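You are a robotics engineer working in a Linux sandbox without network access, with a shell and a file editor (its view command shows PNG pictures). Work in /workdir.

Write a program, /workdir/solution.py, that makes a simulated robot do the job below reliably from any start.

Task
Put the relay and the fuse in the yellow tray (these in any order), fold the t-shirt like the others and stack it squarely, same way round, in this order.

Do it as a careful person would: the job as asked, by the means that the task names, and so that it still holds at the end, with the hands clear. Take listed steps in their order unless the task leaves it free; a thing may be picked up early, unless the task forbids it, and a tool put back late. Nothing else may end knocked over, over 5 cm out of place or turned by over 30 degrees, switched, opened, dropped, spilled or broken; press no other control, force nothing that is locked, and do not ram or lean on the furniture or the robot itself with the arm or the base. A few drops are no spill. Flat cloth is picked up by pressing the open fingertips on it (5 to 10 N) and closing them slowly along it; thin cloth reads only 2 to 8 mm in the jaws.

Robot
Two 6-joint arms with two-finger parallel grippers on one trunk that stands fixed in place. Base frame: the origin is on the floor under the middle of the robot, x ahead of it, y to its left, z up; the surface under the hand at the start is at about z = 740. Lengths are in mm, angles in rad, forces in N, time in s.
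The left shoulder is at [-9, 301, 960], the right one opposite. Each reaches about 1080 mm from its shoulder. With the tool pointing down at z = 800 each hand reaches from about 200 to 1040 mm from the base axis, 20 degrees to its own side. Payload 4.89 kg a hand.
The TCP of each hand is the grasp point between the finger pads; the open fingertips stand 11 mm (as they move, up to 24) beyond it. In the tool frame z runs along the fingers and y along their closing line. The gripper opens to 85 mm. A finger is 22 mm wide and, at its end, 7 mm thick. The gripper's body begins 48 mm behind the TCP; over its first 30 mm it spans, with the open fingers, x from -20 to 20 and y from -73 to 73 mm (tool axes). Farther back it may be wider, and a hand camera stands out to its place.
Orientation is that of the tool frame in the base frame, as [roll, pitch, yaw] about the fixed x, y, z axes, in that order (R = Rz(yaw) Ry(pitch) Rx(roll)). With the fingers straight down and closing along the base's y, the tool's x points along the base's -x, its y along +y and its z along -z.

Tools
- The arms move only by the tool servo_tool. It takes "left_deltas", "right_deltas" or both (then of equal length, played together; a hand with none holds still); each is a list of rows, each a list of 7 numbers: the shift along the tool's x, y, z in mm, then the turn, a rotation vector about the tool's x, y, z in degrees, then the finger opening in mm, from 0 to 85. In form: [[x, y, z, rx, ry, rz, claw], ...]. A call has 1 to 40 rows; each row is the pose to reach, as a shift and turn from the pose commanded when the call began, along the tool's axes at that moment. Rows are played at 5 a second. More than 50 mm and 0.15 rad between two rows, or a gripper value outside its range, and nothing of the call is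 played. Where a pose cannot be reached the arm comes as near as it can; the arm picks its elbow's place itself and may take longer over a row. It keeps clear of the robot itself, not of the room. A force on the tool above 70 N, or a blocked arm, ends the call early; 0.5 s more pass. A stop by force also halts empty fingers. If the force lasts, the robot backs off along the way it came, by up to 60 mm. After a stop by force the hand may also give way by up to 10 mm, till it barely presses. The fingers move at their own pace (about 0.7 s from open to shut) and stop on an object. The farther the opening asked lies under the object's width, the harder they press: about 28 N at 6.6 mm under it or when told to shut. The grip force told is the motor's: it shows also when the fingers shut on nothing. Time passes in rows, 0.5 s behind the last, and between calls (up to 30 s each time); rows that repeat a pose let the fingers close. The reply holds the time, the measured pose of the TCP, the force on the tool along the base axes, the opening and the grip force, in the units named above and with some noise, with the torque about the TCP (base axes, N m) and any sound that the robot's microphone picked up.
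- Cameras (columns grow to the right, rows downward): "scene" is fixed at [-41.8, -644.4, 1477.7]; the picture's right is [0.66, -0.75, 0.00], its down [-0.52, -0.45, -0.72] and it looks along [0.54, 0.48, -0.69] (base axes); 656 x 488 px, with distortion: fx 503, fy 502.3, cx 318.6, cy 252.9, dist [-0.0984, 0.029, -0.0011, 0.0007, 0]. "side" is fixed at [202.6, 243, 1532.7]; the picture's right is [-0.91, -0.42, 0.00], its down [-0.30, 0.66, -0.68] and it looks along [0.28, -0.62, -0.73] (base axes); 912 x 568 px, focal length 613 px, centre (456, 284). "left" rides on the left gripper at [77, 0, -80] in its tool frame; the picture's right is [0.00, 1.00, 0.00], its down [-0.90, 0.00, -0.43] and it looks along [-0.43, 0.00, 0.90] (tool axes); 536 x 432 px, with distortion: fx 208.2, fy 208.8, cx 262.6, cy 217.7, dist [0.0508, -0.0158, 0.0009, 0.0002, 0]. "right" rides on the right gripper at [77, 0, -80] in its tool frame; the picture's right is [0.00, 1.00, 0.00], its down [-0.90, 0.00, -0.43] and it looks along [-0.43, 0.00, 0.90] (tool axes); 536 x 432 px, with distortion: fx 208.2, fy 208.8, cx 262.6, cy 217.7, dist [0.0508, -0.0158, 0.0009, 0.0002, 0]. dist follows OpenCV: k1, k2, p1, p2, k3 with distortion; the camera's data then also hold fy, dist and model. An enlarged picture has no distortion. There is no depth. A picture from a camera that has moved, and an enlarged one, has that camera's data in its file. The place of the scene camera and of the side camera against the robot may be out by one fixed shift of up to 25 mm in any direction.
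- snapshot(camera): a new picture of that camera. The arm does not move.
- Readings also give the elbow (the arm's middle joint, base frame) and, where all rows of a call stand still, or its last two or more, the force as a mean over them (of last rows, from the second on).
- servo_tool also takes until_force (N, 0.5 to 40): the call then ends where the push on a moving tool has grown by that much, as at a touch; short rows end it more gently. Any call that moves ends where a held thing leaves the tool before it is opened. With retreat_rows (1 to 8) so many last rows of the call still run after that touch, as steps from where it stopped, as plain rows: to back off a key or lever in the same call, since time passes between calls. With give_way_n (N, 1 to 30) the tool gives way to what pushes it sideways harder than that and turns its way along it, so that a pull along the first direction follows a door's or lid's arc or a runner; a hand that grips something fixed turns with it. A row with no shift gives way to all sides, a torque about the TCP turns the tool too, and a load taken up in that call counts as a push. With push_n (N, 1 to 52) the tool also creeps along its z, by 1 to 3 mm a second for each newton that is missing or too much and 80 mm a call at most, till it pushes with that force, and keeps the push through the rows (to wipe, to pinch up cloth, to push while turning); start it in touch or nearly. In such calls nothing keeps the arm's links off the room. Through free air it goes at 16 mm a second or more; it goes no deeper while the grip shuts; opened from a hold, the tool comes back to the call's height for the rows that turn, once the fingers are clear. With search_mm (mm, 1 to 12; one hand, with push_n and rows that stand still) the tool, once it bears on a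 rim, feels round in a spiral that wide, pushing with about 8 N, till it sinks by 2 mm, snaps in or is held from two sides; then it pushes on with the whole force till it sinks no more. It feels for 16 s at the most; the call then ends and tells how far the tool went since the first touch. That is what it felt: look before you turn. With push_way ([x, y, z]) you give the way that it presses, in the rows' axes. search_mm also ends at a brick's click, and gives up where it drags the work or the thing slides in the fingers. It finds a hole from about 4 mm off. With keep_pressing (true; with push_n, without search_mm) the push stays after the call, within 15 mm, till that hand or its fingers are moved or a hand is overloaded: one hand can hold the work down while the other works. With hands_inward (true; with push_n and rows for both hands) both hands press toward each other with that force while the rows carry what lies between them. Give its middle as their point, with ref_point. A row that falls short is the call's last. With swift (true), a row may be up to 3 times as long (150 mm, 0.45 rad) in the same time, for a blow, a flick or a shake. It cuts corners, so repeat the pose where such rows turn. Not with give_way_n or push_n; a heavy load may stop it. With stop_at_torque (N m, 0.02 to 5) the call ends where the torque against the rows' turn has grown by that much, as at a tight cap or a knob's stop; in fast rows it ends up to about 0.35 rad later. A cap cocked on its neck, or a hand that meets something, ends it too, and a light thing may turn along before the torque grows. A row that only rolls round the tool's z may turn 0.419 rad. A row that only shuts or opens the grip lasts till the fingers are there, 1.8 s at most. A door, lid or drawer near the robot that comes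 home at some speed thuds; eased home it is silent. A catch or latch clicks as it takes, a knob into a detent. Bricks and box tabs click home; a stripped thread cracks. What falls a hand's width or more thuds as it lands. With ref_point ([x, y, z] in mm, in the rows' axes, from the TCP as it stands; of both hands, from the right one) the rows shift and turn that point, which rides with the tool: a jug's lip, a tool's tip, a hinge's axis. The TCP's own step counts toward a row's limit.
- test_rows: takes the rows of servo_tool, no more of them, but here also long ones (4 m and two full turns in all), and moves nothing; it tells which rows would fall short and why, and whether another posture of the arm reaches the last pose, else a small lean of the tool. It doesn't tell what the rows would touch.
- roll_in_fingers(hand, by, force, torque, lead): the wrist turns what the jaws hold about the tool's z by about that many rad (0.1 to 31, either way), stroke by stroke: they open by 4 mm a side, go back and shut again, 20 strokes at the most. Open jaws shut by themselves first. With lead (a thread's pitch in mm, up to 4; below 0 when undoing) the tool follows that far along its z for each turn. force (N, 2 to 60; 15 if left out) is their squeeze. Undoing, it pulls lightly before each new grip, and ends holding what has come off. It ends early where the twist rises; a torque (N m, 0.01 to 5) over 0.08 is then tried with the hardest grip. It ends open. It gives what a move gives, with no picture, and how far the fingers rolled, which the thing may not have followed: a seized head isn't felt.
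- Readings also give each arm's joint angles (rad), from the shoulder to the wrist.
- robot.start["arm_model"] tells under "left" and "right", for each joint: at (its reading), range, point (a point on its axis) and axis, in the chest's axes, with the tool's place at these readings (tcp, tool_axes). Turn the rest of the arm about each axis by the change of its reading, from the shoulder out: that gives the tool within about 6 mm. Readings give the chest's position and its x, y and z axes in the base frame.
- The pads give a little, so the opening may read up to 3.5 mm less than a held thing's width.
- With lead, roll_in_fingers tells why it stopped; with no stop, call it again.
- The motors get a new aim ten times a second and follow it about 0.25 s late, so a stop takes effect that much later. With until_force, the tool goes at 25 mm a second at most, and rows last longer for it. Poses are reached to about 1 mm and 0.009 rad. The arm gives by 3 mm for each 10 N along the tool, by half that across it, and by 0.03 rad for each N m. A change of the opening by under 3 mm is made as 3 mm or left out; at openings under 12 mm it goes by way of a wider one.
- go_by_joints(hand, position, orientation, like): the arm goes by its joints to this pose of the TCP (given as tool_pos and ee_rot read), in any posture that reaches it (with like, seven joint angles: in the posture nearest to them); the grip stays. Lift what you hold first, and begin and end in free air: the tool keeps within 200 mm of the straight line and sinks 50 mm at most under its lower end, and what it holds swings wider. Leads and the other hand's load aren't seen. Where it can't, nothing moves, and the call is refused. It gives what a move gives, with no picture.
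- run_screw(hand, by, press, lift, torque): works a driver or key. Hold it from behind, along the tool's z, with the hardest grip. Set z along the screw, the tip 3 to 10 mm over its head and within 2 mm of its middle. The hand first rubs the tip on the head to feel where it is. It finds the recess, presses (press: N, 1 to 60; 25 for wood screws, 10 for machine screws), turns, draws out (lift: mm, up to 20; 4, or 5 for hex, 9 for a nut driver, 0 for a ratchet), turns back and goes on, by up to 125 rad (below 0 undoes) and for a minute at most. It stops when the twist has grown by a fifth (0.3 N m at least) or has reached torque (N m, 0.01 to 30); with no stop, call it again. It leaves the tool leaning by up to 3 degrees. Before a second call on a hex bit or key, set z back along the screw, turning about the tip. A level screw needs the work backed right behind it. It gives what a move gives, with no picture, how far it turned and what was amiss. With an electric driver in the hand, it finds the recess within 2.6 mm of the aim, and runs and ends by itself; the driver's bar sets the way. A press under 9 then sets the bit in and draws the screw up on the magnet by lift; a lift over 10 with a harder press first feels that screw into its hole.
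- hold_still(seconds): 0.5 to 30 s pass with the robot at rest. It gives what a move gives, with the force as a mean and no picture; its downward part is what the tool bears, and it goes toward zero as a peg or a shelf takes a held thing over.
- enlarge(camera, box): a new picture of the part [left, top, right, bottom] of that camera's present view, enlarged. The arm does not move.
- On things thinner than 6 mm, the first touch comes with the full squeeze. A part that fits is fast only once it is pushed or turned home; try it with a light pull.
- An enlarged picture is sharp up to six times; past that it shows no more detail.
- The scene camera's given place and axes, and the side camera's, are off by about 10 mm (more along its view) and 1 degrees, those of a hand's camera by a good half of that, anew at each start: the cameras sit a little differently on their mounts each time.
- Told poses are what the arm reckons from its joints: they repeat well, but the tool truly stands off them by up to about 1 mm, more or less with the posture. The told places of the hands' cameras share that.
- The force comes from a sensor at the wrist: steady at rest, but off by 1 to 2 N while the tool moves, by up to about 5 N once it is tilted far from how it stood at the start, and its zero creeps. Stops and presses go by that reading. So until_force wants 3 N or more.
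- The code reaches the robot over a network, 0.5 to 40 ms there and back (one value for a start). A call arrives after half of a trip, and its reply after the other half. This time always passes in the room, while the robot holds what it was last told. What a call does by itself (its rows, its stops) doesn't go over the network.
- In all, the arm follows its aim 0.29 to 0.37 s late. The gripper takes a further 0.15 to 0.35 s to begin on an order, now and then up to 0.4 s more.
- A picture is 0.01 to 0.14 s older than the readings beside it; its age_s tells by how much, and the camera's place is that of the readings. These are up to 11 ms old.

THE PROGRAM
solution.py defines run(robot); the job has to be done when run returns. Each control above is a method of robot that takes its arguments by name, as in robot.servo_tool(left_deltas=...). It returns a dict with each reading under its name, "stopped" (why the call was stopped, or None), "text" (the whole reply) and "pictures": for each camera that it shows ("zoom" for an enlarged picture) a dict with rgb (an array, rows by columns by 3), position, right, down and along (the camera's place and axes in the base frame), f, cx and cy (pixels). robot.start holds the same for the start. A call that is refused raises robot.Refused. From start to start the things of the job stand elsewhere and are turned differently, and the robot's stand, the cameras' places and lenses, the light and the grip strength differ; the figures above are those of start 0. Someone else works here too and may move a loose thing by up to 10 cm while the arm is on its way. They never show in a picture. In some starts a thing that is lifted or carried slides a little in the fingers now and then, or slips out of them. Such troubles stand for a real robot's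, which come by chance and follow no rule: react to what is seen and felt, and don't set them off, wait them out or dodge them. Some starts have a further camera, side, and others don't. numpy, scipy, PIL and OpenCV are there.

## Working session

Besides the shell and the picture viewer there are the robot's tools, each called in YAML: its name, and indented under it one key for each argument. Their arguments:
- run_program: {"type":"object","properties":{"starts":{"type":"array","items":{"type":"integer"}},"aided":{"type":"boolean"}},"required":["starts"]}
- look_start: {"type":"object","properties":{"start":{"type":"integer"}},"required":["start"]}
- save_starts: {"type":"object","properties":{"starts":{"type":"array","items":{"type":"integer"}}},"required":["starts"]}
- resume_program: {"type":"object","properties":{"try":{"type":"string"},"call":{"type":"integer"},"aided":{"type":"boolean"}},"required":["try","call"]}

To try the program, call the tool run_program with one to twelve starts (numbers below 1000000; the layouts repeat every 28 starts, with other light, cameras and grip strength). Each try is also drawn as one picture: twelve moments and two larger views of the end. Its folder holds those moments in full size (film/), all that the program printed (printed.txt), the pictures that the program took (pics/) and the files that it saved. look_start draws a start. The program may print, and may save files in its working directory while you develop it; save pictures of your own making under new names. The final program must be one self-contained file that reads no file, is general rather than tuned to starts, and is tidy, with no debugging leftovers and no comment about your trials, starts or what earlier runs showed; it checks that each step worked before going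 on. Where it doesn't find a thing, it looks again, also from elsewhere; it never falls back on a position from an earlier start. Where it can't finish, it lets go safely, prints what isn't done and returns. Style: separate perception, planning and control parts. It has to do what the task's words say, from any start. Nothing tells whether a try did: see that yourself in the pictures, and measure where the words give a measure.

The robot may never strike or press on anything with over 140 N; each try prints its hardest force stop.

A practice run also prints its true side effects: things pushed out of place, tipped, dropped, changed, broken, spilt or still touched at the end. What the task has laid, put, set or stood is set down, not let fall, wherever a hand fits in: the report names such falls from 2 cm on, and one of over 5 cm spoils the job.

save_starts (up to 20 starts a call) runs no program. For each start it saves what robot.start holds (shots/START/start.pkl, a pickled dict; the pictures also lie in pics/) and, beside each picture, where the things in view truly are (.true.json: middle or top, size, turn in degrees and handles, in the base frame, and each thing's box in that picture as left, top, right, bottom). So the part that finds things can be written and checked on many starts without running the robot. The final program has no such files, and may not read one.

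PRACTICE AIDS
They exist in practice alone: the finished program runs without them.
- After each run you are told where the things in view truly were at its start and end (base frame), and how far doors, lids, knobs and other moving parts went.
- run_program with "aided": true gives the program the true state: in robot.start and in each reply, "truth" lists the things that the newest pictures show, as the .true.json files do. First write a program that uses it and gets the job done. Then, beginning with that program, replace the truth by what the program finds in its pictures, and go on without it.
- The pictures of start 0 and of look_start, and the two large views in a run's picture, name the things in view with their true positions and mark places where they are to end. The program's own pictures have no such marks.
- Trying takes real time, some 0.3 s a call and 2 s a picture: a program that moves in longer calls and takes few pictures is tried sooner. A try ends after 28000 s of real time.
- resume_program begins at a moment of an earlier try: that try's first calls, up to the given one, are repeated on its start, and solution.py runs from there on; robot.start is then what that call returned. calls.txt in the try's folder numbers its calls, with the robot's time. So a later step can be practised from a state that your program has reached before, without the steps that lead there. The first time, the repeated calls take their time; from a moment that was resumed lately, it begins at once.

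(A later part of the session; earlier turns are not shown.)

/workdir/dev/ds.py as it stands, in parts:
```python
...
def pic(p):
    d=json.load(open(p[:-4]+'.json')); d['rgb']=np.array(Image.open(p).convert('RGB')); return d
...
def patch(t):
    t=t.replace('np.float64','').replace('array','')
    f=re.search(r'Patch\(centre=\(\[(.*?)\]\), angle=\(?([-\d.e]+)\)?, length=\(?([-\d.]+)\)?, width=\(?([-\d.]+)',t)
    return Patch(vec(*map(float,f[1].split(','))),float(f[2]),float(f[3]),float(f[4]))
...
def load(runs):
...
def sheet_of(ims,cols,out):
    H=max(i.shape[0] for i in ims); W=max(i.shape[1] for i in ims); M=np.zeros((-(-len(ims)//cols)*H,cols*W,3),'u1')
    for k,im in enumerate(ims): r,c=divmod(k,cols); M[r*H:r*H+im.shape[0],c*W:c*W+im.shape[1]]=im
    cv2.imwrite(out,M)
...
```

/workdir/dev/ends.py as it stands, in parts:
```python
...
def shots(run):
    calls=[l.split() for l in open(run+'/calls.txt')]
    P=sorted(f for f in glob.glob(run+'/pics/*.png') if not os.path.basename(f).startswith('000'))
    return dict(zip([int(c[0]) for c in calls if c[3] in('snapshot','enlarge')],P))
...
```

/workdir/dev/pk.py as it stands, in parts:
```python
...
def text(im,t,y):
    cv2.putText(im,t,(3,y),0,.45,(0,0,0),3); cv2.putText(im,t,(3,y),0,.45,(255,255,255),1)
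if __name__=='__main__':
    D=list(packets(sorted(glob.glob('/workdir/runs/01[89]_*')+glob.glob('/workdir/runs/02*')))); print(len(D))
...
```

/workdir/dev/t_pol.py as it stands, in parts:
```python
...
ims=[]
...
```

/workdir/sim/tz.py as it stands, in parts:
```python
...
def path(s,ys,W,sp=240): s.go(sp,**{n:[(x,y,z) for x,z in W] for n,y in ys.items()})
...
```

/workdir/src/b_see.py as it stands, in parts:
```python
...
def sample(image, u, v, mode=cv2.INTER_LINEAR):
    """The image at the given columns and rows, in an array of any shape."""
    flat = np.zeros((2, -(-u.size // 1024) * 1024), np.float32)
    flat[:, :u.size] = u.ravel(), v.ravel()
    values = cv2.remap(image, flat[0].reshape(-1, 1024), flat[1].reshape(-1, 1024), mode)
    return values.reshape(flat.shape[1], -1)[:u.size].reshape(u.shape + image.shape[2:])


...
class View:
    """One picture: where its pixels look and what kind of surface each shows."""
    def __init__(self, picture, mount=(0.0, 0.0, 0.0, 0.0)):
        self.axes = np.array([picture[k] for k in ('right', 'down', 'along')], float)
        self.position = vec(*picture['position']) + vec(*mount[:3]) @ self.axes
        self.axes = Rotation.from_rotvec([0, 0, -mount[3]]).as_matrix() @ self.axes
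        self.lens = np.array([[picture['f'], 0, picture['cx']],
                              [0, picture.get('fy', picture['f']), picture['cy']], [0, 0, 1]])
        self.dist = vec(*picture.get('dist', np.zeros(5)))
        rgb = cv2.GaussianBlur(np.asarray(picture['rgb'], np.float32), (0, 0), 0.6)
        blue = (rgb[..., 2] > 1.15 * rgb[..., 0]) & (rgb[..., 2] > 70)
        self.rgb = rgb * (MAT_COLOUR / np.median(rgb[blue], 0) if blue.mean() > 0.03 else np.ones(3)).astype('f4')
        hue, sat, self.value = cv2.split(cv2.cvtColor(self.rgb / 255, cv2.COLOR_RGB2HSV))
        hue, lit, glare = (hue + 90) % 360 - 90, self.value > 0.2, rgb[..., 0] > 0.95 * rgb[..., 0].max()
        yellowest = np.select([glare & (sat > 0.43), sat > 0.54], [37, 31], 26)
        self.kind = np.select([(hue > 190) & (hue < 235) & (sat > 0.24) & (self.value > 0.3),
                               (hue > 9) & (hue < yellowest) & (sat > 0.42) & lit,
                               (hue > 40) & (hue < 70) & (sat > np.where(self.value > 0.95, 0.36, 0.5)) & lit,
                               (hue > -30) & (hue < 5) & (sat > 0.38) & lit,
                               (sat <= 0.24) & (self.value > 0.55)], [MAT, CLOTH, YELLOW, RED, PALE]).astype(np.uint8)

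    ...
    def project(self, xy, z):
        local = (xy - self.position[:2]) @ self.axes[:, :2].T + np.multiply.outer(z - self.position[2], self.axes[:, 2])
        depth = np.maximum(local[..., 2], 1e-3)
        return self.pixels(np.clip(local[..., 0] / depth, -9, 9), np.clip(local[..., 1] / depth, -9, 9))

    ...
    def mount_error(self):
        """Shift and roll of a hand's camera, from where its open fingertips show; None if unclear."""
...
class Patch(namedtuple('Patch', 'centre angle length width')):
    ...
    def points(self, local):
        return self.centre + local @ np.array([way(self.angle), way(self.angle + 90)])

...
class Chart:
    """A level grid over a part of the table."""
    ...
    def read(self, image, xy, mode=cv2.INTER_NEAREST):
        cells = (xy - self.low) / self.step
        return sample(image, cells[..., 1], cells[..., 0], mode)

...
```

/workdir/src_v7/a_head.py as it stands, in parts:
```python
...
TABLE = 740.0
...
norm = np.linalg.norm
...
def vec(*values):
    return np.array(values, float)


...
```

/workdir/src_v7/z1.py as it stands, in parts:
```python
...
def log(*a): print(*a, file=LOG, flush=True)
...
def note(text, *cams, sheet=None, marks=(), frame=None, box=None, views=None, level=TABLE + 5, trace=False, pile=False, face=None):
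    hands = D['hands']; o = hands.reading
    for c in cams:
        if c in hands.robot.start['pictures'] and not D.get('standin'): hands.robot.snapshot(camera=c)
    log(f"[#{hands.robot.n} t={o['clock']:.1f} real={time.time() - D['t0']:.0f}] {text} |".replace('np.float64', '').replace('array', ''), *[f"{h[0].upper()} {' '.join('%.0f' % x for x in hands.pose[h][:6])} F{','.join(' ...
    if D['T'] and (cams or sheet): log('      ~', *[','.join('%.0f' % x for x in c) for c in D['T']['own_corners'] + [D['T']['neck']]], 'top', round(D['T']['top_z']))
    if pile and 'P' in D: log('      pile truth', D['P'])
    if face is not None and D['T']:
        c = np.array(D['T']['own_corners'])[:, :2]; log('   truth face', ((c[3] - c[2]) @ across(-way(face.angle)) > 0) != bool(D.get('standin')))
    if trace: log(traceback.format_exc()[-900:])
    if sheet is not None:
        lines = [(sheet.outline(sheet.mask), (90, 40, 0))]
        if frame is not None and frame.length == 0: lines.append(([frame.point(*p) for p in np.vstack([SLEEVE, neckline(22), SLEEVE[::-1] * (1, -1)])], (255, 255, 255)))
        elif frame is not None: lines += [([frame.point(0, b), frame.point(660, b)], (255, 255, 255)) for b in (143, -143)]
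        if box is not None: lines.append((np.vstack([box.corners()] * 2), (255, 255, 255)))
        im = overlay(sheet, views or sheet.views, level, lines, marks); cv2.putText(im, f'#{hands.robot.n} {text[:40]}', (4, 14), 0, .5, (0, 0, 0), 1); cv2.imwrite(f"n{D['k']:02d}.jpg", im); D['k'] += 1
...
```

View /workdir/view/b.jpg

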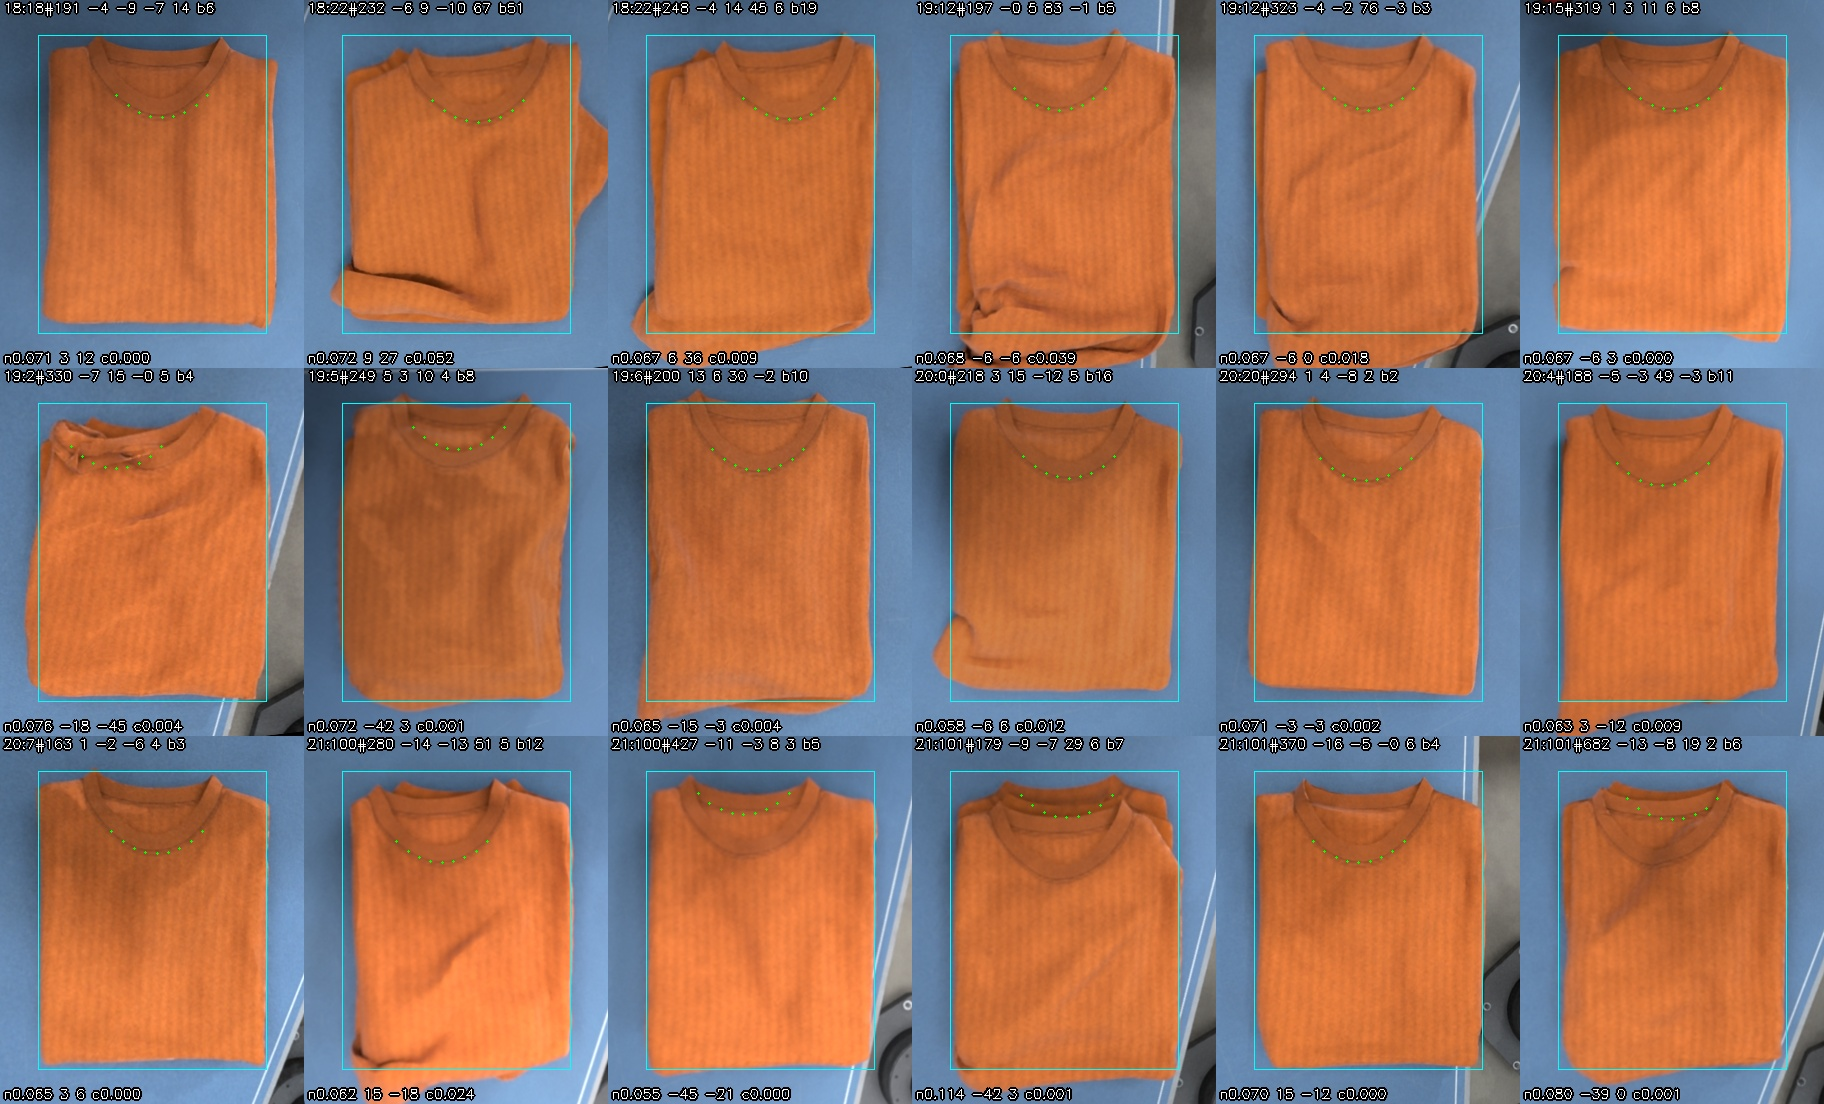

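View /workdir/view/a.jpg

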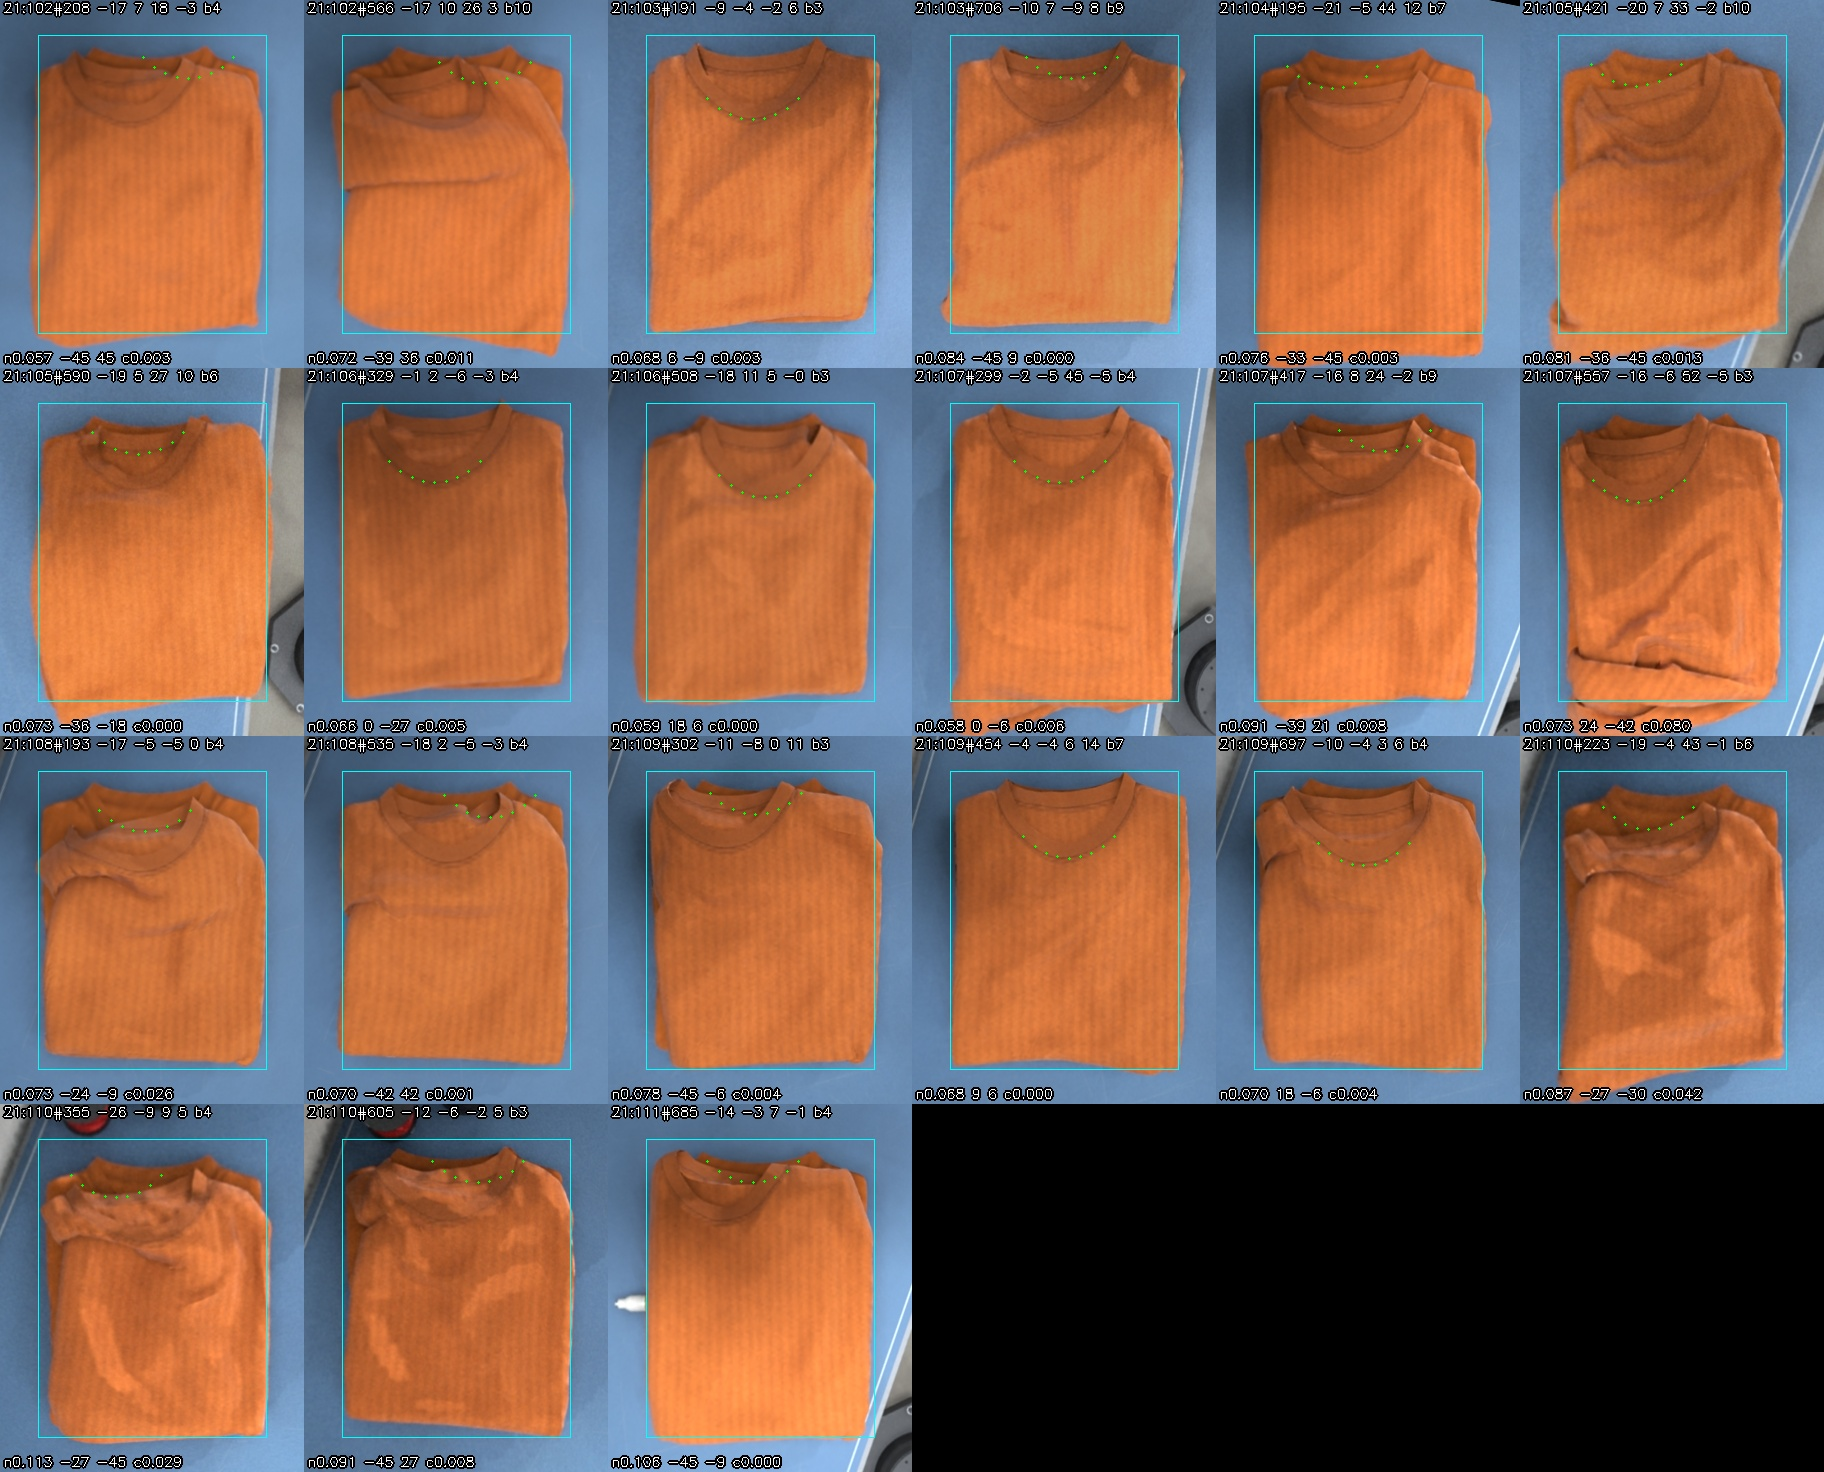

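```bash
cd /workdir && cat dev/jt2.py | head -40; python3 dev/jt2.py 018_start18 018_start22 019_start12 019_start15 019_start2 019_start5 019_start6 020_start0 020_start20 020_start4 020_start7 $(cd runs; ls -d 021*) | cut -c1-200; diff <(sed -n '/def stack(/,/def inspect/p' src_v6/g_shirt.py) <(sed -n '/def stack(/,/def inspect/p' src/g_shirt.py); diff <(sed -n '/def tuck_course/,/def stack_strain/p' src_v6/d2_plan.py) <(sed -n '/def tuck_course/,/def stack_strain/p' src/d2_plan.py)
```

```text
import sys; sys.path.insert(0,'/workdir/dev')
from ds import *
for run in sys.argv[1:]:
    run='/workdir/runs/'+run; L=open(run+'/log.txt').read().split('\n'); ph=None
    for i,l in enumerate(L):
        m=re.match(r'\[#(\d+) [^\]]*\] (.*)',l)
        if not m: continue
        n,t=int(m[1]),m[2]; w=t.split()
        if w[0] in('stack','tuck','slope'): ph=w[0]; n0=n; rec={}
        if w[0]=='tucked': F=patch(t); lg=t[t.index('width=0)')+9:-2]
        if ph=='stack' and w[0] in('down','shut','hung2','laid'):
            rec[w[0]]=(n,{h:[float(x) for x in re.findall(r'-?[\d.]+',q)] for h,q in re.findall(r'([LR]) (-?\d+ [^LR]*)',t.split('|')[1])})
        if w[0]=='stacked':
            o=''
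            for h in 'RL':
                d,s,g=(rec[k][1][h] for k in('down','shut','hung2'))
                o+=' %s a%3.0f b%3.0f z%3.0f y%4.0f Fz%2.0f/%2.0f g%.1f>%.1f |'%(h,*F.local(vec(*s[:2])),d[2],d[3],d[8],s[8],s[9],g[9])
            print('%3s#%3d c%d'%(run.split('start')[1],n,rec['down'][0]-n0),o,t[8:t.index(']')+1].replace('  ',' '),lg.replace('crease','')[-6:])
1,5c1,3
<     def stack(self, frame, long):
<         """Hangs the tucked shirt from its near side fold and lays it on the pile."""
<         lane, side = self.lane, V.get('line', 140)
<         hem = 2 * long[0] - LENGTH
<         points = [frame.point(np.clip(hem + 42, 96, long[0] - 245), side), frame.point(long[0] - 23, side)]
---
>     def stack(self, frame, long, pleated):
>         """Hangs the tucked shirt from its near side fold, hem and all, and lays it on the pile."""
>         lane, hem = self.lane, 2 * long[0] - LENGTH
10,11c8,13
<         _, room, held = lane.hold(points, frame.angle + 90, V.get('gap', 44), TABLE, plan)
<         note('stack %.0f %s' % (room, held))
---
>         for span in (195, 222, 245):
>             points = [frame.point(min(max(hem + 52, 108) + 28 * pleated, long[0] - 23 - span), 140), frame.point(long[0] - 23, 140)]
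>             _, room, held = lane.hold(points, frame.angle + 90, 44, TABLE, plan)
>             note('stack %.0f %s' % (room, held))
>             if room > 0:
>                 break
13c15
<             raise Trouble('the arms have no room to lay the shirt on the pile')
---
>             raise Cramped('the arms have no room to lay the shirt on the pile')
16c18
<         self.lay(held, *plan(*bar_of(held)), V.get('speed', 240))
---
>         self.lay(held, plan, 240)
4c4
<         profile = V.get('tuck', [(358, 330), (280, 245), (175, 138), (72, 46), (0, 0)])
---
>         profile = [(358, 330), (280, 245), (175, 138), (72, 46), (0, 0)]
11,13c11,13
<         end = Bar(pile.point(offset, V.get('edge', -122)), pile.angle + 180, PILE_TOP + 26)
<         profile = V.get('stack', [(40, 520), (55, 470), (270, 262), (165, 150), (100, 75), (45, 28), (0, 0)])
<         course = draped(end, -way(pile.angle + 90), profile, V.get('tilt', 30))
---
>         end = Bar(pile.point(offset, -122), pile.angle + 180, PILE_TOP + 26)
>         profile = [(40, 520), (55, 470), (270, 262), (165, 150), (100, 75), (45, 28), (0, 0)]
>         course = draped(end, -way(pile.angle + 90), profile, 30)Traceback (most recent call last):
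  File "/workdir/dev/jt2.py", line 16, in <module>
    d,s,g=(rec[k][1][h] for k in('down','shut','hung2'))
    ^^^^^
  File "/workdir/dev/jt2.py", line 16, in <genexpr>
    d,s,g=(rec[k][1][h] for k in('down','shut','hung2'))
           ~~~^^^
KeyError: 'down'
```

```bash
cd /workdir && python3 - <<'EOF'
s=open('dev/jt2.py').read()
s=s.replace("            o=''\n","            o=''\n            if 'down' not in rec: rec['down']=rec['shut']\n            if 'hung2' not in rec: rec['hung2']=rec['shut']\n")
s=s.replace("        if w[0]=='tucked':","        if ph=='tuck' and w[0]=='hung2': st=' '.join(w[1:4])\n        if w[0]=='tucked':").replace("lg.replace('crease','')[-6:])","lg.replace('crease','')[:28],st)")
open('dev/jt2.py','w').write(s)
EOF
python3 dev/jt2.py 018_start18 018_start22 019_start12 019_start15 019_start2 019_start5 019_start6 020_start0 020_start20 020_start4 020_start7 $(cd runs; ls -d 021*) 2>&1| cut -c1-200
```

```text
Traceback (most recent call last):
  File "/workdir/dev/jt2.py", line 16, in <module>
    if 'down' not in rec: rec['down']=rec['shut']
                                      ~~~^^^^^^^^
KeyError: 'shut'
```

```bash
cd /workdir && for r in 018_start18 018_start22 019_start12 019_start15 019_start2 019_start5 019_start6 020_start0 020_start20 020_start4 020_start7 $(cd runs; ls -d 021*); do python3 dev/jt2.py $r 2>&1| tail -3 | grep -v "^ .*\^\|Error\|rec\[" | cut -c1-200; done; grep -n "stack\|shut\|tuck" runs/020_start7/log.txt | cut -c1-260 | tail -8
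```

```text
 12#197 c3  R a 92 b118 z762 y -88 Fz 7/ 3 g4.1>4.1 | L a366 b118 z765 y -88 Fz 6/ 2 g3.6>3.6 | [-7.6 -2.5 94.8 0.9] [390.  378.  385.5]  0.068 | L 522
 12#323 c3  R a 92 b118 z762 y  90 Fz 6/ 3 g3.6>3.2 | L a351 b118 z765 y  90 Fz 5/ 3 g3.6>3.6 | [-12.3 -1.6 84.5 -1. ] [375.  375.  376.5]  0.154 | L 848
 15#319 c3  R a 92 b118 z762 y -86 Fz11/ 9 g5.1>5.1 | L a363 b118 z765 y -86 Fz 4/ 2 g5.1>4.8 | [-9.3 2.7 20.7 7.1] [387.  357.  376.5]  0.046 | L 765
  2#330 c3  R a 92 b118 z765 y  88 Fz 7/ 4 g3.9>3.9 | L a346 b118 z765 y  88 Fz 6/ 4 g2.7>2.7 | [-16.  13.  7.7  5.4] [370.5 378.  378. ]  0.135 | L 826
  5#249 c3  R a 92 b118 z765 y -93 Fz 4/ 0 g4.3>4.3 | L a343 b118 z762 y -93 Fz10/ 8 g4.3>3.6 | [-7.9 -2.5 19.9 0.5] [367.5 378.  381. ]  0.134 | L 789
  6#200 c4  R a 92 b118 z762 y -87 Fz 7/ 4 g5.0>4.3 | L a356 b118 z763 y -87 Fz 5/ 4 g6.9>5.3 | [ 1.  7.1 40.7 -3.9] [379.5 376.5 373.5]  0.018 | L 777
  0#218 c3  R a111 b118 z767 y  91 Fz10/ 7 g5.6>4.8 | L a342 b118 z765 y -89 Fz 5/ 4 g7.1>5.2 | [-10.7 11.4 -2.3  2.8] [364.5 363.  361.5]  0.016 | L 725
 20#294 c3  R a102 b118 z767 y  89 Fz 6/ 4 g7.6>7.2 | L a337 b118 z762 y -91 Fz 7/ 6 g6.0>4.8 | [-8.8 0.3 -1.5 0.7] [360. 360. 360.]  0.036 | L 680
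  4#188 c3  R a102 b118 z762 y  88 Fz 7/ 4 g4.0>4.0 | L a337 b118 z765 y -92 Fz 7/ 4 g7.2>6.0 | [-16.9 -4.8 60.6 -4.6] [360.  361.5 361.5]  0.043 | L 809
  7#163 c3  R a102 b118 z765 y -91 Fz 5/ 3 g5.9>5.3 | L a337 b118 z765 y -91 Fz 6/ 3 g6.4>5.3 | [-10.2 -1.3  1.6  1.9] [360. 363. 363.]  0.026 | L 823
100#280 c3  R a108 b118 z765 y  89 Fz 5/ 2 g4.6>4.2 | L a324 b118 z767 y  89 Fz 7/ 4 g6.1>5.7 | [-23.6 -10.1 61.3  0.6] [346.5 351.  354. ]  0.007 0.0 332 361
100#427 c3  R a108 b118 z765 y -93 Fz 5/ 2 g7.2>6.8 | L a334 b118 z767 y -93 Fz 6/ 3 g5.3>4.9 | [-21.5 -4.9 18.6  3.1] [357.  361.5 361.5]  0.026 0.0 400 437
101#179 c3  R a131 b118 z765 y  89 Fz 6/ 2 g5.2>5.2 | L a327 b118 z767 y -91 Fz 7/ 5 g4.8>4.4 | [ 1.6 -7.4 19.2 5.7] [349.5 348.  340.5]  0.173 0.0 322 352
101#370 c3  R a136 b118 z762 y  90 Fz 9/ 4 g8.0>7.6 | L a334 b118 z765 y -90 Fz 5/ 3 g6.0>4.8 | [-26.5 -4.9  9.9  5.5] [357.  357.  349.5]  0.143 0.0 318 356
101#682 c2  R a112 b118 z767 y -90 Fz 4/ 2 g4.4>4.4 | L a337 b118 z767 y -90 Fz10/ 5 g4.0>4.0 | [-22.8 -7.5 27.5  2.3] [360.  358.5 358.5]  0.014 0.0 392 421
102#208 c3  R a134 b118 z765 y  89 Fz 4/ 2 g4.3>4.3 | L a329 b118 z767 y -91 Fz 8/ 5 g7.1>6.8 | [-29.6  2.7 27.2 -2. ] [352.5 349.5 351. ]  0.045 0.0 366 393
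102#566 c3  R a178 b118 z765 y 100 Fz 4/ 3 g6.5>5.9 | L a373 b118 z762 y -80 Fz 8/ 6 g4.0>4.0 | [-27.7  9.  31.  4.3] [396.  375.  349.5]  0.075 0.0 358 408
103#191 c3  R a108 b118 z765 y  89 Fz 5/ 4 g7.6>6.9 | L a331 b118 z767 y -91 Fz 6/ 3 g3.3>3.3 | [-21.8 -4.7  2.9  6.4] [354.  361.5 363. ]  0.018 0.0 394 427
103#706 c3  R a108 b118 z765 y  89 Fz 6/ 2 g3.6>3.6 | L a332 b118 z765 y -91 Fz 8/ 4 g7.6>6.9 | [-19.4  1.2  2.8  6.4] [355.5 358.5 357. ]  0.035 0.0 366 399
104#195 c3  R a108 b118 z762 y  88 Fz10/ 6 g5.9>4.3 | L a327 b118 z767 y -92 Fz 7/ 4 g7.6>7.2 | [ 1.3 -4. 19.6 10.2] [351.  360.  361.5]  0.006 0.0 409 441
105#421 c3  R a140 b118 z762 y -89 Fz10/ 7 g3.6>3.2 | L a337 b118 z767 y -89 Fz 9/ 7 g6.4>6.0 | [-27.7  0.1 11.8 -2.2] [360.  361.5 354. ]  0.100 0.0 334 365
105#590 c4  R a136 b118 z763 y  82 Fz 6/ 4 g4.0>4.0 | L a334 b118 z767 y -98 Fz 5/ 1 g3.2>3.2 | [-30.8  2.2 39.8 10.5] [357.  370.5 384. ]  0.063 0.0 379 419
106#329 c4  R a108 b118 z767 y  86 Fz 7/ 5 g7.6>6.8 | L a325 b118 z763 y -94 Fz 8/ 4 g5.5>5.2 | [-14.7  3.7  5.9 -4.2] [348.  358.5 358.5]  0.015 0.0 370 404
106#508 c4  R a136 b118 z763 y  88 Fz 7/ 6 g6.8>6.5 | L a333 b118 z762 y -92 Fz 9/ 6 g5.2>4.8 | [-24.4  7.8 14.  -0.2] [355.5 358.5 357. ]  0.046 0.0 391 441
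107#299 c3  R a109 b118 z765 y  91 Fz 5/ 2 g3.2>3.2 | L a336 b118 z762 y -89 Fz 5/ 5 g7.6>7.2 | [-14.7 -5.9 54.6 -4.7] [358.5 358.5 354. ]  0.016 0.0 403 442
107#417 c3  R a140 b118 z765 y  88 Fz 5/ 1 g4.4>4.4 | L a337 b118 z767 y  88 Fz 6/ 3 g4.4>4.4 | [-26.1  5.5 33.3  0.5] [360. 360. 357.]  0.074 0.0 354 374
107#557 c4  R a133 b118 z764 y  89 Fz 6/ 3 g3.2>3.2 | L a328 b118 z762 y  89 Fz 7/ 4 g4.4>4.0 | [-25.9 -8.5 62.1 -2.1] [351.  361.5 363. ]  0.049 0.0 402 452
108#193 c3  R a143 b118 z765 y  92 Fz 5/ 4 g6.8>6.1 | L a338 b118 z762 y  92 Fz11/ 8 g4.3>3.6 | [-24.5 -4.4  1.9  0.9] [361.5 357.  354. ]  0.049 0.0 407 458
108#535 c4  R a151 b118 z765 y  89 Fz 7/ 4 g5.8>5.8 | L a346 b118 z763 y  89 Fz 6/ 5 g5.0>4.0 | [-25.2 -0.4  1.7 -1.9] [369.  364.5 354. ]  0.105 0.0 370 406
109#302 c4  R a134 b118 z764 y  90 Fz 8/ 4 g7.2>6.7 | L a329 b118 z762 y -90 Fz11/ 6 g3.6>3.6 | [-21.3 -6.6  9.7  9.8] [352.5 352.5 349.5]  0.092 0.0 376 426
109#454 c3  R a139 b118 z767 y -88 Fz 9/ 7 g5.3>5.3 | L a350 b118 z765 y -88 Fz 6/ 5 g6.5>4.8 | [-16.6 -6.6 15.1 14.1] [373.5 366.  354. ]  0.031 0.0 386 436
109#697 c3  R a157 b118 z762 y  95 Fz10/ 6 g6.7>6.7 | L a352 b118 z765 y  95 Fz 7/ 4 g5.3>4.8 | [-19.5 -2.9 11.4  6.9] [375. 363. 345.]  0.071 0.0 391 441
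110#223 c3  R a134 b118 z765 y  87 Fz 6/ 4 g5.6>3.2 | L a330 b118 z767 y  87 Fz 5/ 4 g6.4>6.4 | [-25.5 -4.8 53.  1.1] [352.5 352.5 352.5]  0.061 0.0 371 411
110#355 c4  R a136 b118 z763 y  90 Fz 7/ 4 g4.8>4.8 | L a333 b118 z766 y -74 Fz 5/ 1 g3.2>3.2 | [-30.4 -5.  13.3  0.2] [354.  354.  349.5]  0.064 0.0 388 425
110#605 c3  R a148 b118 z762 y  91 Fz10/10 g6.4>6.0 | L a340 b118 z766 y -89 Fz 4/ 1 g8.4>8.0 | [-21.6 -7.5  6.4  5.4] [366.  358.5 351. ]  0.105 0.0 397 447
111#685 c4  R a161 b118 z763 y  88 Fz 6/ 3 g7.2>6.8 | L a356 b118 z764 y  88 Fz 8/ 4 g4.4>4.0 | [-27.2 -5.6 17.6 -0.5] [379.5 376.5 373.5]  0.111 0.0 329 370
178:[#242 t=396.7 real=3310] shut | L 565 95 1100 -34 0 -25 F1,-0,0 g3.6 R 563 -250 767 105 -0 0 F3,1,6 g6.7
184:[#252 t=412.0 real=3569] shut | L 619 -8 767 -102 -0 -0 F-0,0,7 g5.9 R 565 -215 1180 105 0 25 F1,0,-2 g5.3
195:[#264 t=432.5 real=3796] shut | R 561 69 767 22 0 0 F0,-3,10 g7.6
205:[#278 t=447.8 real=3996] shut | L 568 -167 767 -87 0 -0 F-2,-1,7 g3.9 R 565 -355 1050 22 0 25 F2,-1,-2 g6.4
237:[#300 t=487.3 real=4418] shut | L 565 165 1035 -33 0 -25 F1,-1,1 g3.9 R 522 -52 767 85 0 0 F4,-1,11 g9.5
243:[#311 t=503.2 real=4603] shut | L 542 32 763 -73 0 -0 F-1,0,-0 g2.5 R 565 -215 1180 85 0 25 F1,-1,-2 g6.4
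254:[#323 t=524.0 real=4840] shut | R 726 -193 767 -26 0 -0 F0,-1,3 g6.4
260:[#332 t=537.6 real=5309] shut | L 554 137 763 -85 0 -0 F-0,-0,4 g3.9 R 565 -215 1180 -26 0 25 F2,-1,-1 g4.8
```

```bash
cd /workdir && cat > dev/ch.py <<'EOF'
import sys,re,glob
for run in sorted(glob.glob('/workdir/runs/%s_*'%sys.argv[1])):
    o=''
    for l in open(run+'/log.txt'):
        m=re.match(r'\[#(\d+) t=([\d.]+)[^\]]*\] (.*)',l)
        if not m: continue
        w=m[3].split()
        if w[0]=='collar': a=re.search(r'angle=\(?([-\d.]+)',l); o+=' %s[%s %dk %.0f'%('#'+m[1],w[1][1:],int(w[2])/1000,float(a[1]))
        if w[0]=='face': o+=' %s%.0f'%(w[1][0],float(w[2])*1000)
        if w[0]=='flat?': o+=' c%.0f'%(float(w[w.index('crease')+1])*1000)
        if w[0]=='side': o+=' noside' if w[1]=='None' else ' S1]'
        if w[0]=='anew': o+=' anew]\n     '
        if w[0]=='tucked' and not o.endswith('TUCK'): o+=' TUCK'
        if w[0]=='stacked': o+=' J t=%.0f\n     '%float(m[2])
        if w[0]=='TROUBLE' and 'stick' not in l and 'smooth' not in l: o+=' !'+' '.join(w[2:5])+'\n     '
    print(run[-3:],o)
EOF
python3 dev/ch.py 021
```

```text
100  #54[.36 46k 62 #89[.46 124k 142 anew]
      #110[.50 201k 135 F8 S1] #124[.45 308k 81 F10 S1] #139[.49 251k 91 F5 S1] #154[.45 314k 83 F7 S1] #169[.53 255k 77 F8 anew]
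      #191[.65 204k 137 T41 S1] #206[.69 255k 80 T45 c26 S1] #221[.70 262k 82 T47 c48 S1] #235[.71 263k 80 T42 c2 TUCK J t=440
      #311[.46 71k 159 #331[.42 198k -112 S1] #346[.44 290k 94 anew]
      #367[.70 191k 127 T48 S1] #382[.70 287k 85 T41 c12 TUCK J t=708
     
101  #54[.37 44k 103 #87[.41 247k 97 anew]
      #107[.70 180k 129 T50 S1] #122[.70 261k 89 T55 c2 S1] #137[.70 267k 87 T49 c1 TUCK J t=277
      #209[.41 68k 29 #229[.51 182k 144 F9 noside anew]
      #250[.64 210k -136 anew]
      #270[.64 189k 142 T40 noside anew]
      #291[.69 219k 126 F6 S1] #305[.57 240k 102 T32 S1] #320[.62 292k 90 T21 c13 TUCK J t=621
      #401[.45 61k 150 #422[.44 181k -110 anew]
      #443[.39 204k -117 anew]
      #464[.53 188k 107 F9 S1] #478[.45 256k 99 F11 S1] #493[.46 301k 84 F6 S1] #508[.49 256k 95 F10 S1] #523[.50 298k 80 F6 anew]
      #545[.65 204k 122 F11 S1] #560[.54 209k 105 T26 S1] #574[.63 256k 87 T20 c39 S1] #589[.63 249k 85 T21 c36 S1] #603[.59 240k 80 T19 c32 anew]
      #624[.75 210k 131 T37 S1] #638[.68 279k 84 T28 c1 TUCK J t=1140
     
102  #54[.37 45k 87 #96[.48 158k -105 anew]
      #126[.40 195k 115 anew]
      #147[.60 206k 129 T45 S1] #162[.71 304k 88 T38 c2 TUCK J t=329
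      #255[.39 63k 144 #291[.47 133k -97 anew]
      #311[.43 172k -113 anew]
      #332[.56 224k 117 T28 S1] #347[.46 238k 85 F4 S1] #362[.54 233k 95 F14 S1] #378[.53 253k 90 T32 S1] #393[.54 271k 78 T18 c34 anew]
      #416[.64 217k 126 F25 S1] #431[.49 243k 102 F11 S1] #445[.57 259k 96 T31 S1] #459[.55 269k 81 F12 S1] #473[.59 253k 90 T22 anew]
      #495[.73 221k 124 T44 S1] #510[.72 258k 80 T44 c124 S1] #525[.76 277k 83 T47 c62 TUCK J t=926
     
103  #59[.38 45k 112 #89[.39 221k -91 anew]
      #110[.66 210k 137 T46 S1] #125[.66 283k 90 T50 c79 S1] #141[.68 288k 92 T50 c11 TUCK J t=291
      #226[.33 61k -54 #259[.40 228k -102 anew]
      #280[.41 213k -153 anew]
      #304[.69 213k 138 T55 S1] #318[.72 275k 87 T53 c15 TUCK !pile is not
      !pile is not
      #366[.59 165k 92 F6 noside anew]
      #388[.58 177k 131 F6 noside anew]
      #425[.45 107k -158 anew]
      #464[.69 199k -136 anew]
      #485[.41 181k -146 anew]
      #507[.73 212k 132 F7 S1] #522[.59 292k 90 T52 S1] #537[.70 295k 88 T45 c7 TUCK !pile is not
      #561[.55 162k 88 T63 noside anew]
      #602[.46 160k 128 anew]
      #623[.67 188k 150 F6 noside anew]
      #646[.69 192k 128 T47 S1] #662[.65 287k 87 T43 c3 TUCK J t=1112
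     
104  #56[.35 45k 76 #92[.59 155k 157 T31 S1] anew]
      #115[.67 207k 130 F9 S1] #130[.57 287k 96 T46 S1] #145[.74 304k 90 T49 c1 TUCK J t=303
     
105  #54[.35 48k 57 #86[.42 101k 121 anew]
      #119[.37 99k 92 anew]
      #140[.44 145k 136 anew]
      #161[.64 215k 137 F9 S1] #176[.50 242k 97 F9 S1] #192[.56 293k 86 F9 S1] #208[.58 283k 88 T31 S1] #223[.58 260k 86 T38 c1 !shirt does not
      #241[.51 143k 91 F11 noside anew]
      #263[.53 166k 139 F8 noside anew]
      #284[.66 218k -134 anew]
      #305[.48 174k 147 anew]
      #326[.69 190k 130 T46 S1] #340[.63 257k 85 T37 c2 S1] #356[.54 262k 100 T40 c65 S1] #371[.61 273k 88 T41 c14 TUCK J t=674
      #451[.45 68k 158 #471[.52 173k 109 T57 S1] #485[.40 133k 92 anew]
      #505[.68 215k 103 F9 S1] #520[.64 275k 92 T88 S1] #535[.59 272k 87 T43 c2 TUCK J t=981
     
106  #54[.35 47k 58 #87[.40 231k -86 anew]
      #108[.59 187k 128 T35 S1] #122[.52 150k 88 T51 S1] !shirt slipped from
      #139[.43 100k -28 anew]
      #159[.68 186k -124 anew]
      #180[.52 172k 128 F11 S1] #195[.53 163k 96 T39 S1] #210[.46 186k 89 F8 noside anew]
      #232[.44 188k 141 anew]
      #252[.64 203k 130 T43 S1] #267[.68 291k 96 T56 c76 S1] #282[.67 302k 86 T45 c4 TUCK J t=516
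      #355[.33 56k 156 #391[.42 221k -147 anew]
      #412[.64 169k 119 F18 S1] #427[.58 240k 93 F7 S1] #442[.63 289k 90 T42 S1] #457[.66 299k 90 T43 c59 TUCK J t=819
      #535[.33 69k -60 #556[.54 166k 107 T35 S1] #571[.40 144k -61 anew]
      #592[.63 206k -126 anew]
      #613[.39 236k -94 anew]
      #633[.68 193k 145 F5 S1] !shirt slipped from
      #650[.32 75k -152 #671[.72 219k -141 anew]
      !shirt does not
     
107  #63[.37 44k 70 #95[.62 162k 140 T62 noside anew]
      #117[.71 216k -133 anew]
      #138[.55 164k -111 anew]
      #158[.58 186k -125 anew]
      #178[.43 163k -109 anew]
      #198[.52 164k -120 anew]
      #218[.43 232k 93 anew]
      #239[.67 186k 126 T51 S1] #254[.68 295k 90 T47 c2 TUCK J t=490
      #333[.45 70k 160 #355[.63 171k 109 T45 S1] #370[.66 305k 89 T40 c4 TUCK J t=716
      #447[.46 65k -34 #467[.41 214k -119 S1] #481[.66 296k 89 F14 S1] #496[.62 283k 92 T59 S1] #511[.66 285k 89 T54 c69 TUCK J t=974
     
108  #54[.36 45k 82 #87[.57 118k 149 T32 noside anew]
      #108[.60 218k -138 anew]
      #128[.73 200k 125 T52 S1] #143[.63 306k 88 T29 c12 TUCK J t=310
      #223[.30 58k 35 #244[.42 179k 153 S1] #258[.51 228k 75 F8 S1] #273[.46 222k 100 F6 S1] #288[.48 271k 94 F6 S1] #303[.41 199k 88 anew]
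      #324[.55 188k 116 F18 S1] #339[.54 294k 81 F13 S1] #353[.50 288k 89 F11 S1] #368[.56 297k 84 F9 S1] #383[.57 284k 84 T54 anew]
      #405[.58 200k 127 F21 S1] #420[.44 259k 91 anew]
      #440[.41 187k -110 S1] #454[.65 309k 83 F6 S1] #469[.50 288k 93 T35 S1] #484[.70 305k 88 T37 c1 TUCK J t=881
      #566[.38 60k 39 #602[.46 183k -124 anew]
      #623[.62 221k -134 anew]
      #645[.56 195k 132 F11 S1] #660[.52 295k 89 T35 S1] !shirt does not
     
109  #56[.36 45k 67 #88[.52 120k 126 F18 S1] #103[.44 113k -122 anew]
      #123[.42 169k -145 anew]
      #144[.37 215k -90 anew]
      #164[.69 174k 145 T48 noside anew]
      #186[.68 212k 128 F6 S1] #201[.62 275k 95 T48 S1] #216[.67 285k 88 T48 c25 !move was cut
      #226[.51 269k 87 T45 S1] #241[.62 286k 89 T38 c68 S1] #255[.61 280k 85 T24 c6 TUCK J t=471
      #336[.38 60k 159 #358[.40 229k 90 anew]
      #380[.62 193k 140 F18 S1] #395[.50 270k 94 T21 S1] #409[.62 287k 87 T52 c33 TUCK J t=742
      #483[.40 59k 36 #525[.44 111k 127 anew]
      #545[.71 185k -155 anew]
      #566[.74 197k 139 T44 noside anew]
      #588[.73 213k 130 F7 S1] #603[.52 242k 101 F9 S1] #618[.56 276k 85 F8 S1] #633[.63 296k 90 T32 S1] #648[.64 287k 89 T40 c17 TUCK J t=1148
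     
110  #54[.36 44k 88 #89[.44 132k 144 anew]
      #110[.52 224k -124 anew]
      #131[.54 206k 118 T37 S1] #147[.68 308k 93 T52 c72 S1] #162[.71 294k 90 T46 c80 S1] #177[.71 302k 86 T36 c23 TUCK J t=347
      #250[.46 71k 169 #271[.46 170k 151 anew]
      #291[.41 233k 95 S1] #305[.63 298k 90 T43 c20 TUCK J t=579
      #382[.32 64k 152 #413[.45 207k -154 anew]
      #433[.56 222k 133 F7 S1] !shirt slipped from
      #451[.42 82k -162 #472[.67 176k 113 F22 S1] #487[.54 277k 84 F8 S1] #502[.55 283k 79 T42 S1] #517[.56 295k 96 F11 S1] #532[.54 299k 90 F15 anew]
      #553[.66 239k 125 T37 S1] #568[.66 297k 87 T32 c30 TUCK J t=1005
     
111  #67[.34 48k 69 #100[.44 141k -109 anew]
      #136[.43 133k 92 anew]
      #158[.62 186k 129 F8 S1] #173[.48 151k 104 anew]
      #194[.40 230k -95 anew]
      #214[.68 176k -147 anew]
      #235[.73 196k 136 F3 S1] #249[.59 285k 88 T50 S1] #264[.70 293k 88 T55 c40 !shirt slipped from
      #282[.38 79k 155 #316[.44 95k -135 anew]
      #348[.68 216k -139 anew]
      #369[.72 193k 140 F6 noside anew]
      #391[.74 192k 129 T48 S1] !shirt slipped from
      #409[.53 99k 155 F9 noside anew]
      #451[.52 163k -149 anew]
      #472[.42 197k 116 anew]
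      #493[.51 106k 141 F18 noside anew]
      #515[.57 136k 107 F15 S1] !shirt slipped from
      #533[.40 69k 156 #554[.48 171k 137 anew]
      #575[.69 210k 138 F4 S1] #590[.55 275k 92 F15 S1] #606[.59 284k 86 F4 S1] #621[.56 277k 89 T49 S1] #636[.66 292k 87 T47 c0 TUCK J t=1050
     
```

```bash
cd /workdir && cat > dev/fc.py <<'EOF'
import sys; sys.path.insert(0,'/workdir/dev')
from pk import *
def faces(runs):
    for run in runs:
        S=shots(run); L=open(run+'/log.txt').read().split('\n'); M=[]; last='D'
        for i,l in enumerate(L):
            m=re.match(r'\[#(\d+) [^\]]*\] (.*)',l)
            if not m: continue
            n,t=int(m[1]),m[2]; w=t.split()
            if w[0]=='collar':
                try: F=patch(t)
                except Exception: continue
                fit=float(w[1]); cn=n
            if w[0]=='draped': last='D'
            if w[0]=='face' and n in S and 'zoom' in S[n]:
                cam=json.load(open(S[n][:-4]+'.json'))
                k=min((cn-1,cn),key=lambda j:norm(vec(*json.load(open(S[j][:-4]+'.json'))['position'])-cam['position']))
                e=View(pic(S[k])).mount_error(); v=View(pic(S[n]),np.zeros(4) if e is None else e)
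                g=Chart((-60,-190),(220,190),1.0).xy
                tr=[q for q in L[i+1:i+3] if 'truth face' in q]
                yield dict(name=run.split('start')[1]+'#%d'%cn,fit=fit,old=float(w[2]),last=last,rgb=sample(v.rgb,*v.project(F.points(g),TABLE+4)),truth=tr[0].split()[-1] if tr else '')
                last='away' if w[1]=='True' else 'flip'
if __name__=='__main__':
    D=list(faces(sorted(glob.glob('/workdir/runs/021*')))); pickle.dump(D,open('/workdir/dev/fc.pkl','wb')); ims=[]
    for d in D:
        if d['last']!='D' and d['old']<.025:
            im=cv2.resize(np.clip(d['rgb']*.9,0,255).astype('u1')[...,::-1],None,fx=.8,fy=.8,interpolation=cv2.INTER_AREA); cv2.drawMarker(im,(152,48),(255,255,0),0,9); text(im,'%s %s %.2f n%.0f'%(d['name'],d['last'],d['fit'],d['old']*1000),12); ims.append(im)
    print(len(D),len(ims)); sheet_of(ims,6,'/workdir/view/a.jpg')
EOF
python3 dev/fc.py
```

```text
162 39
```

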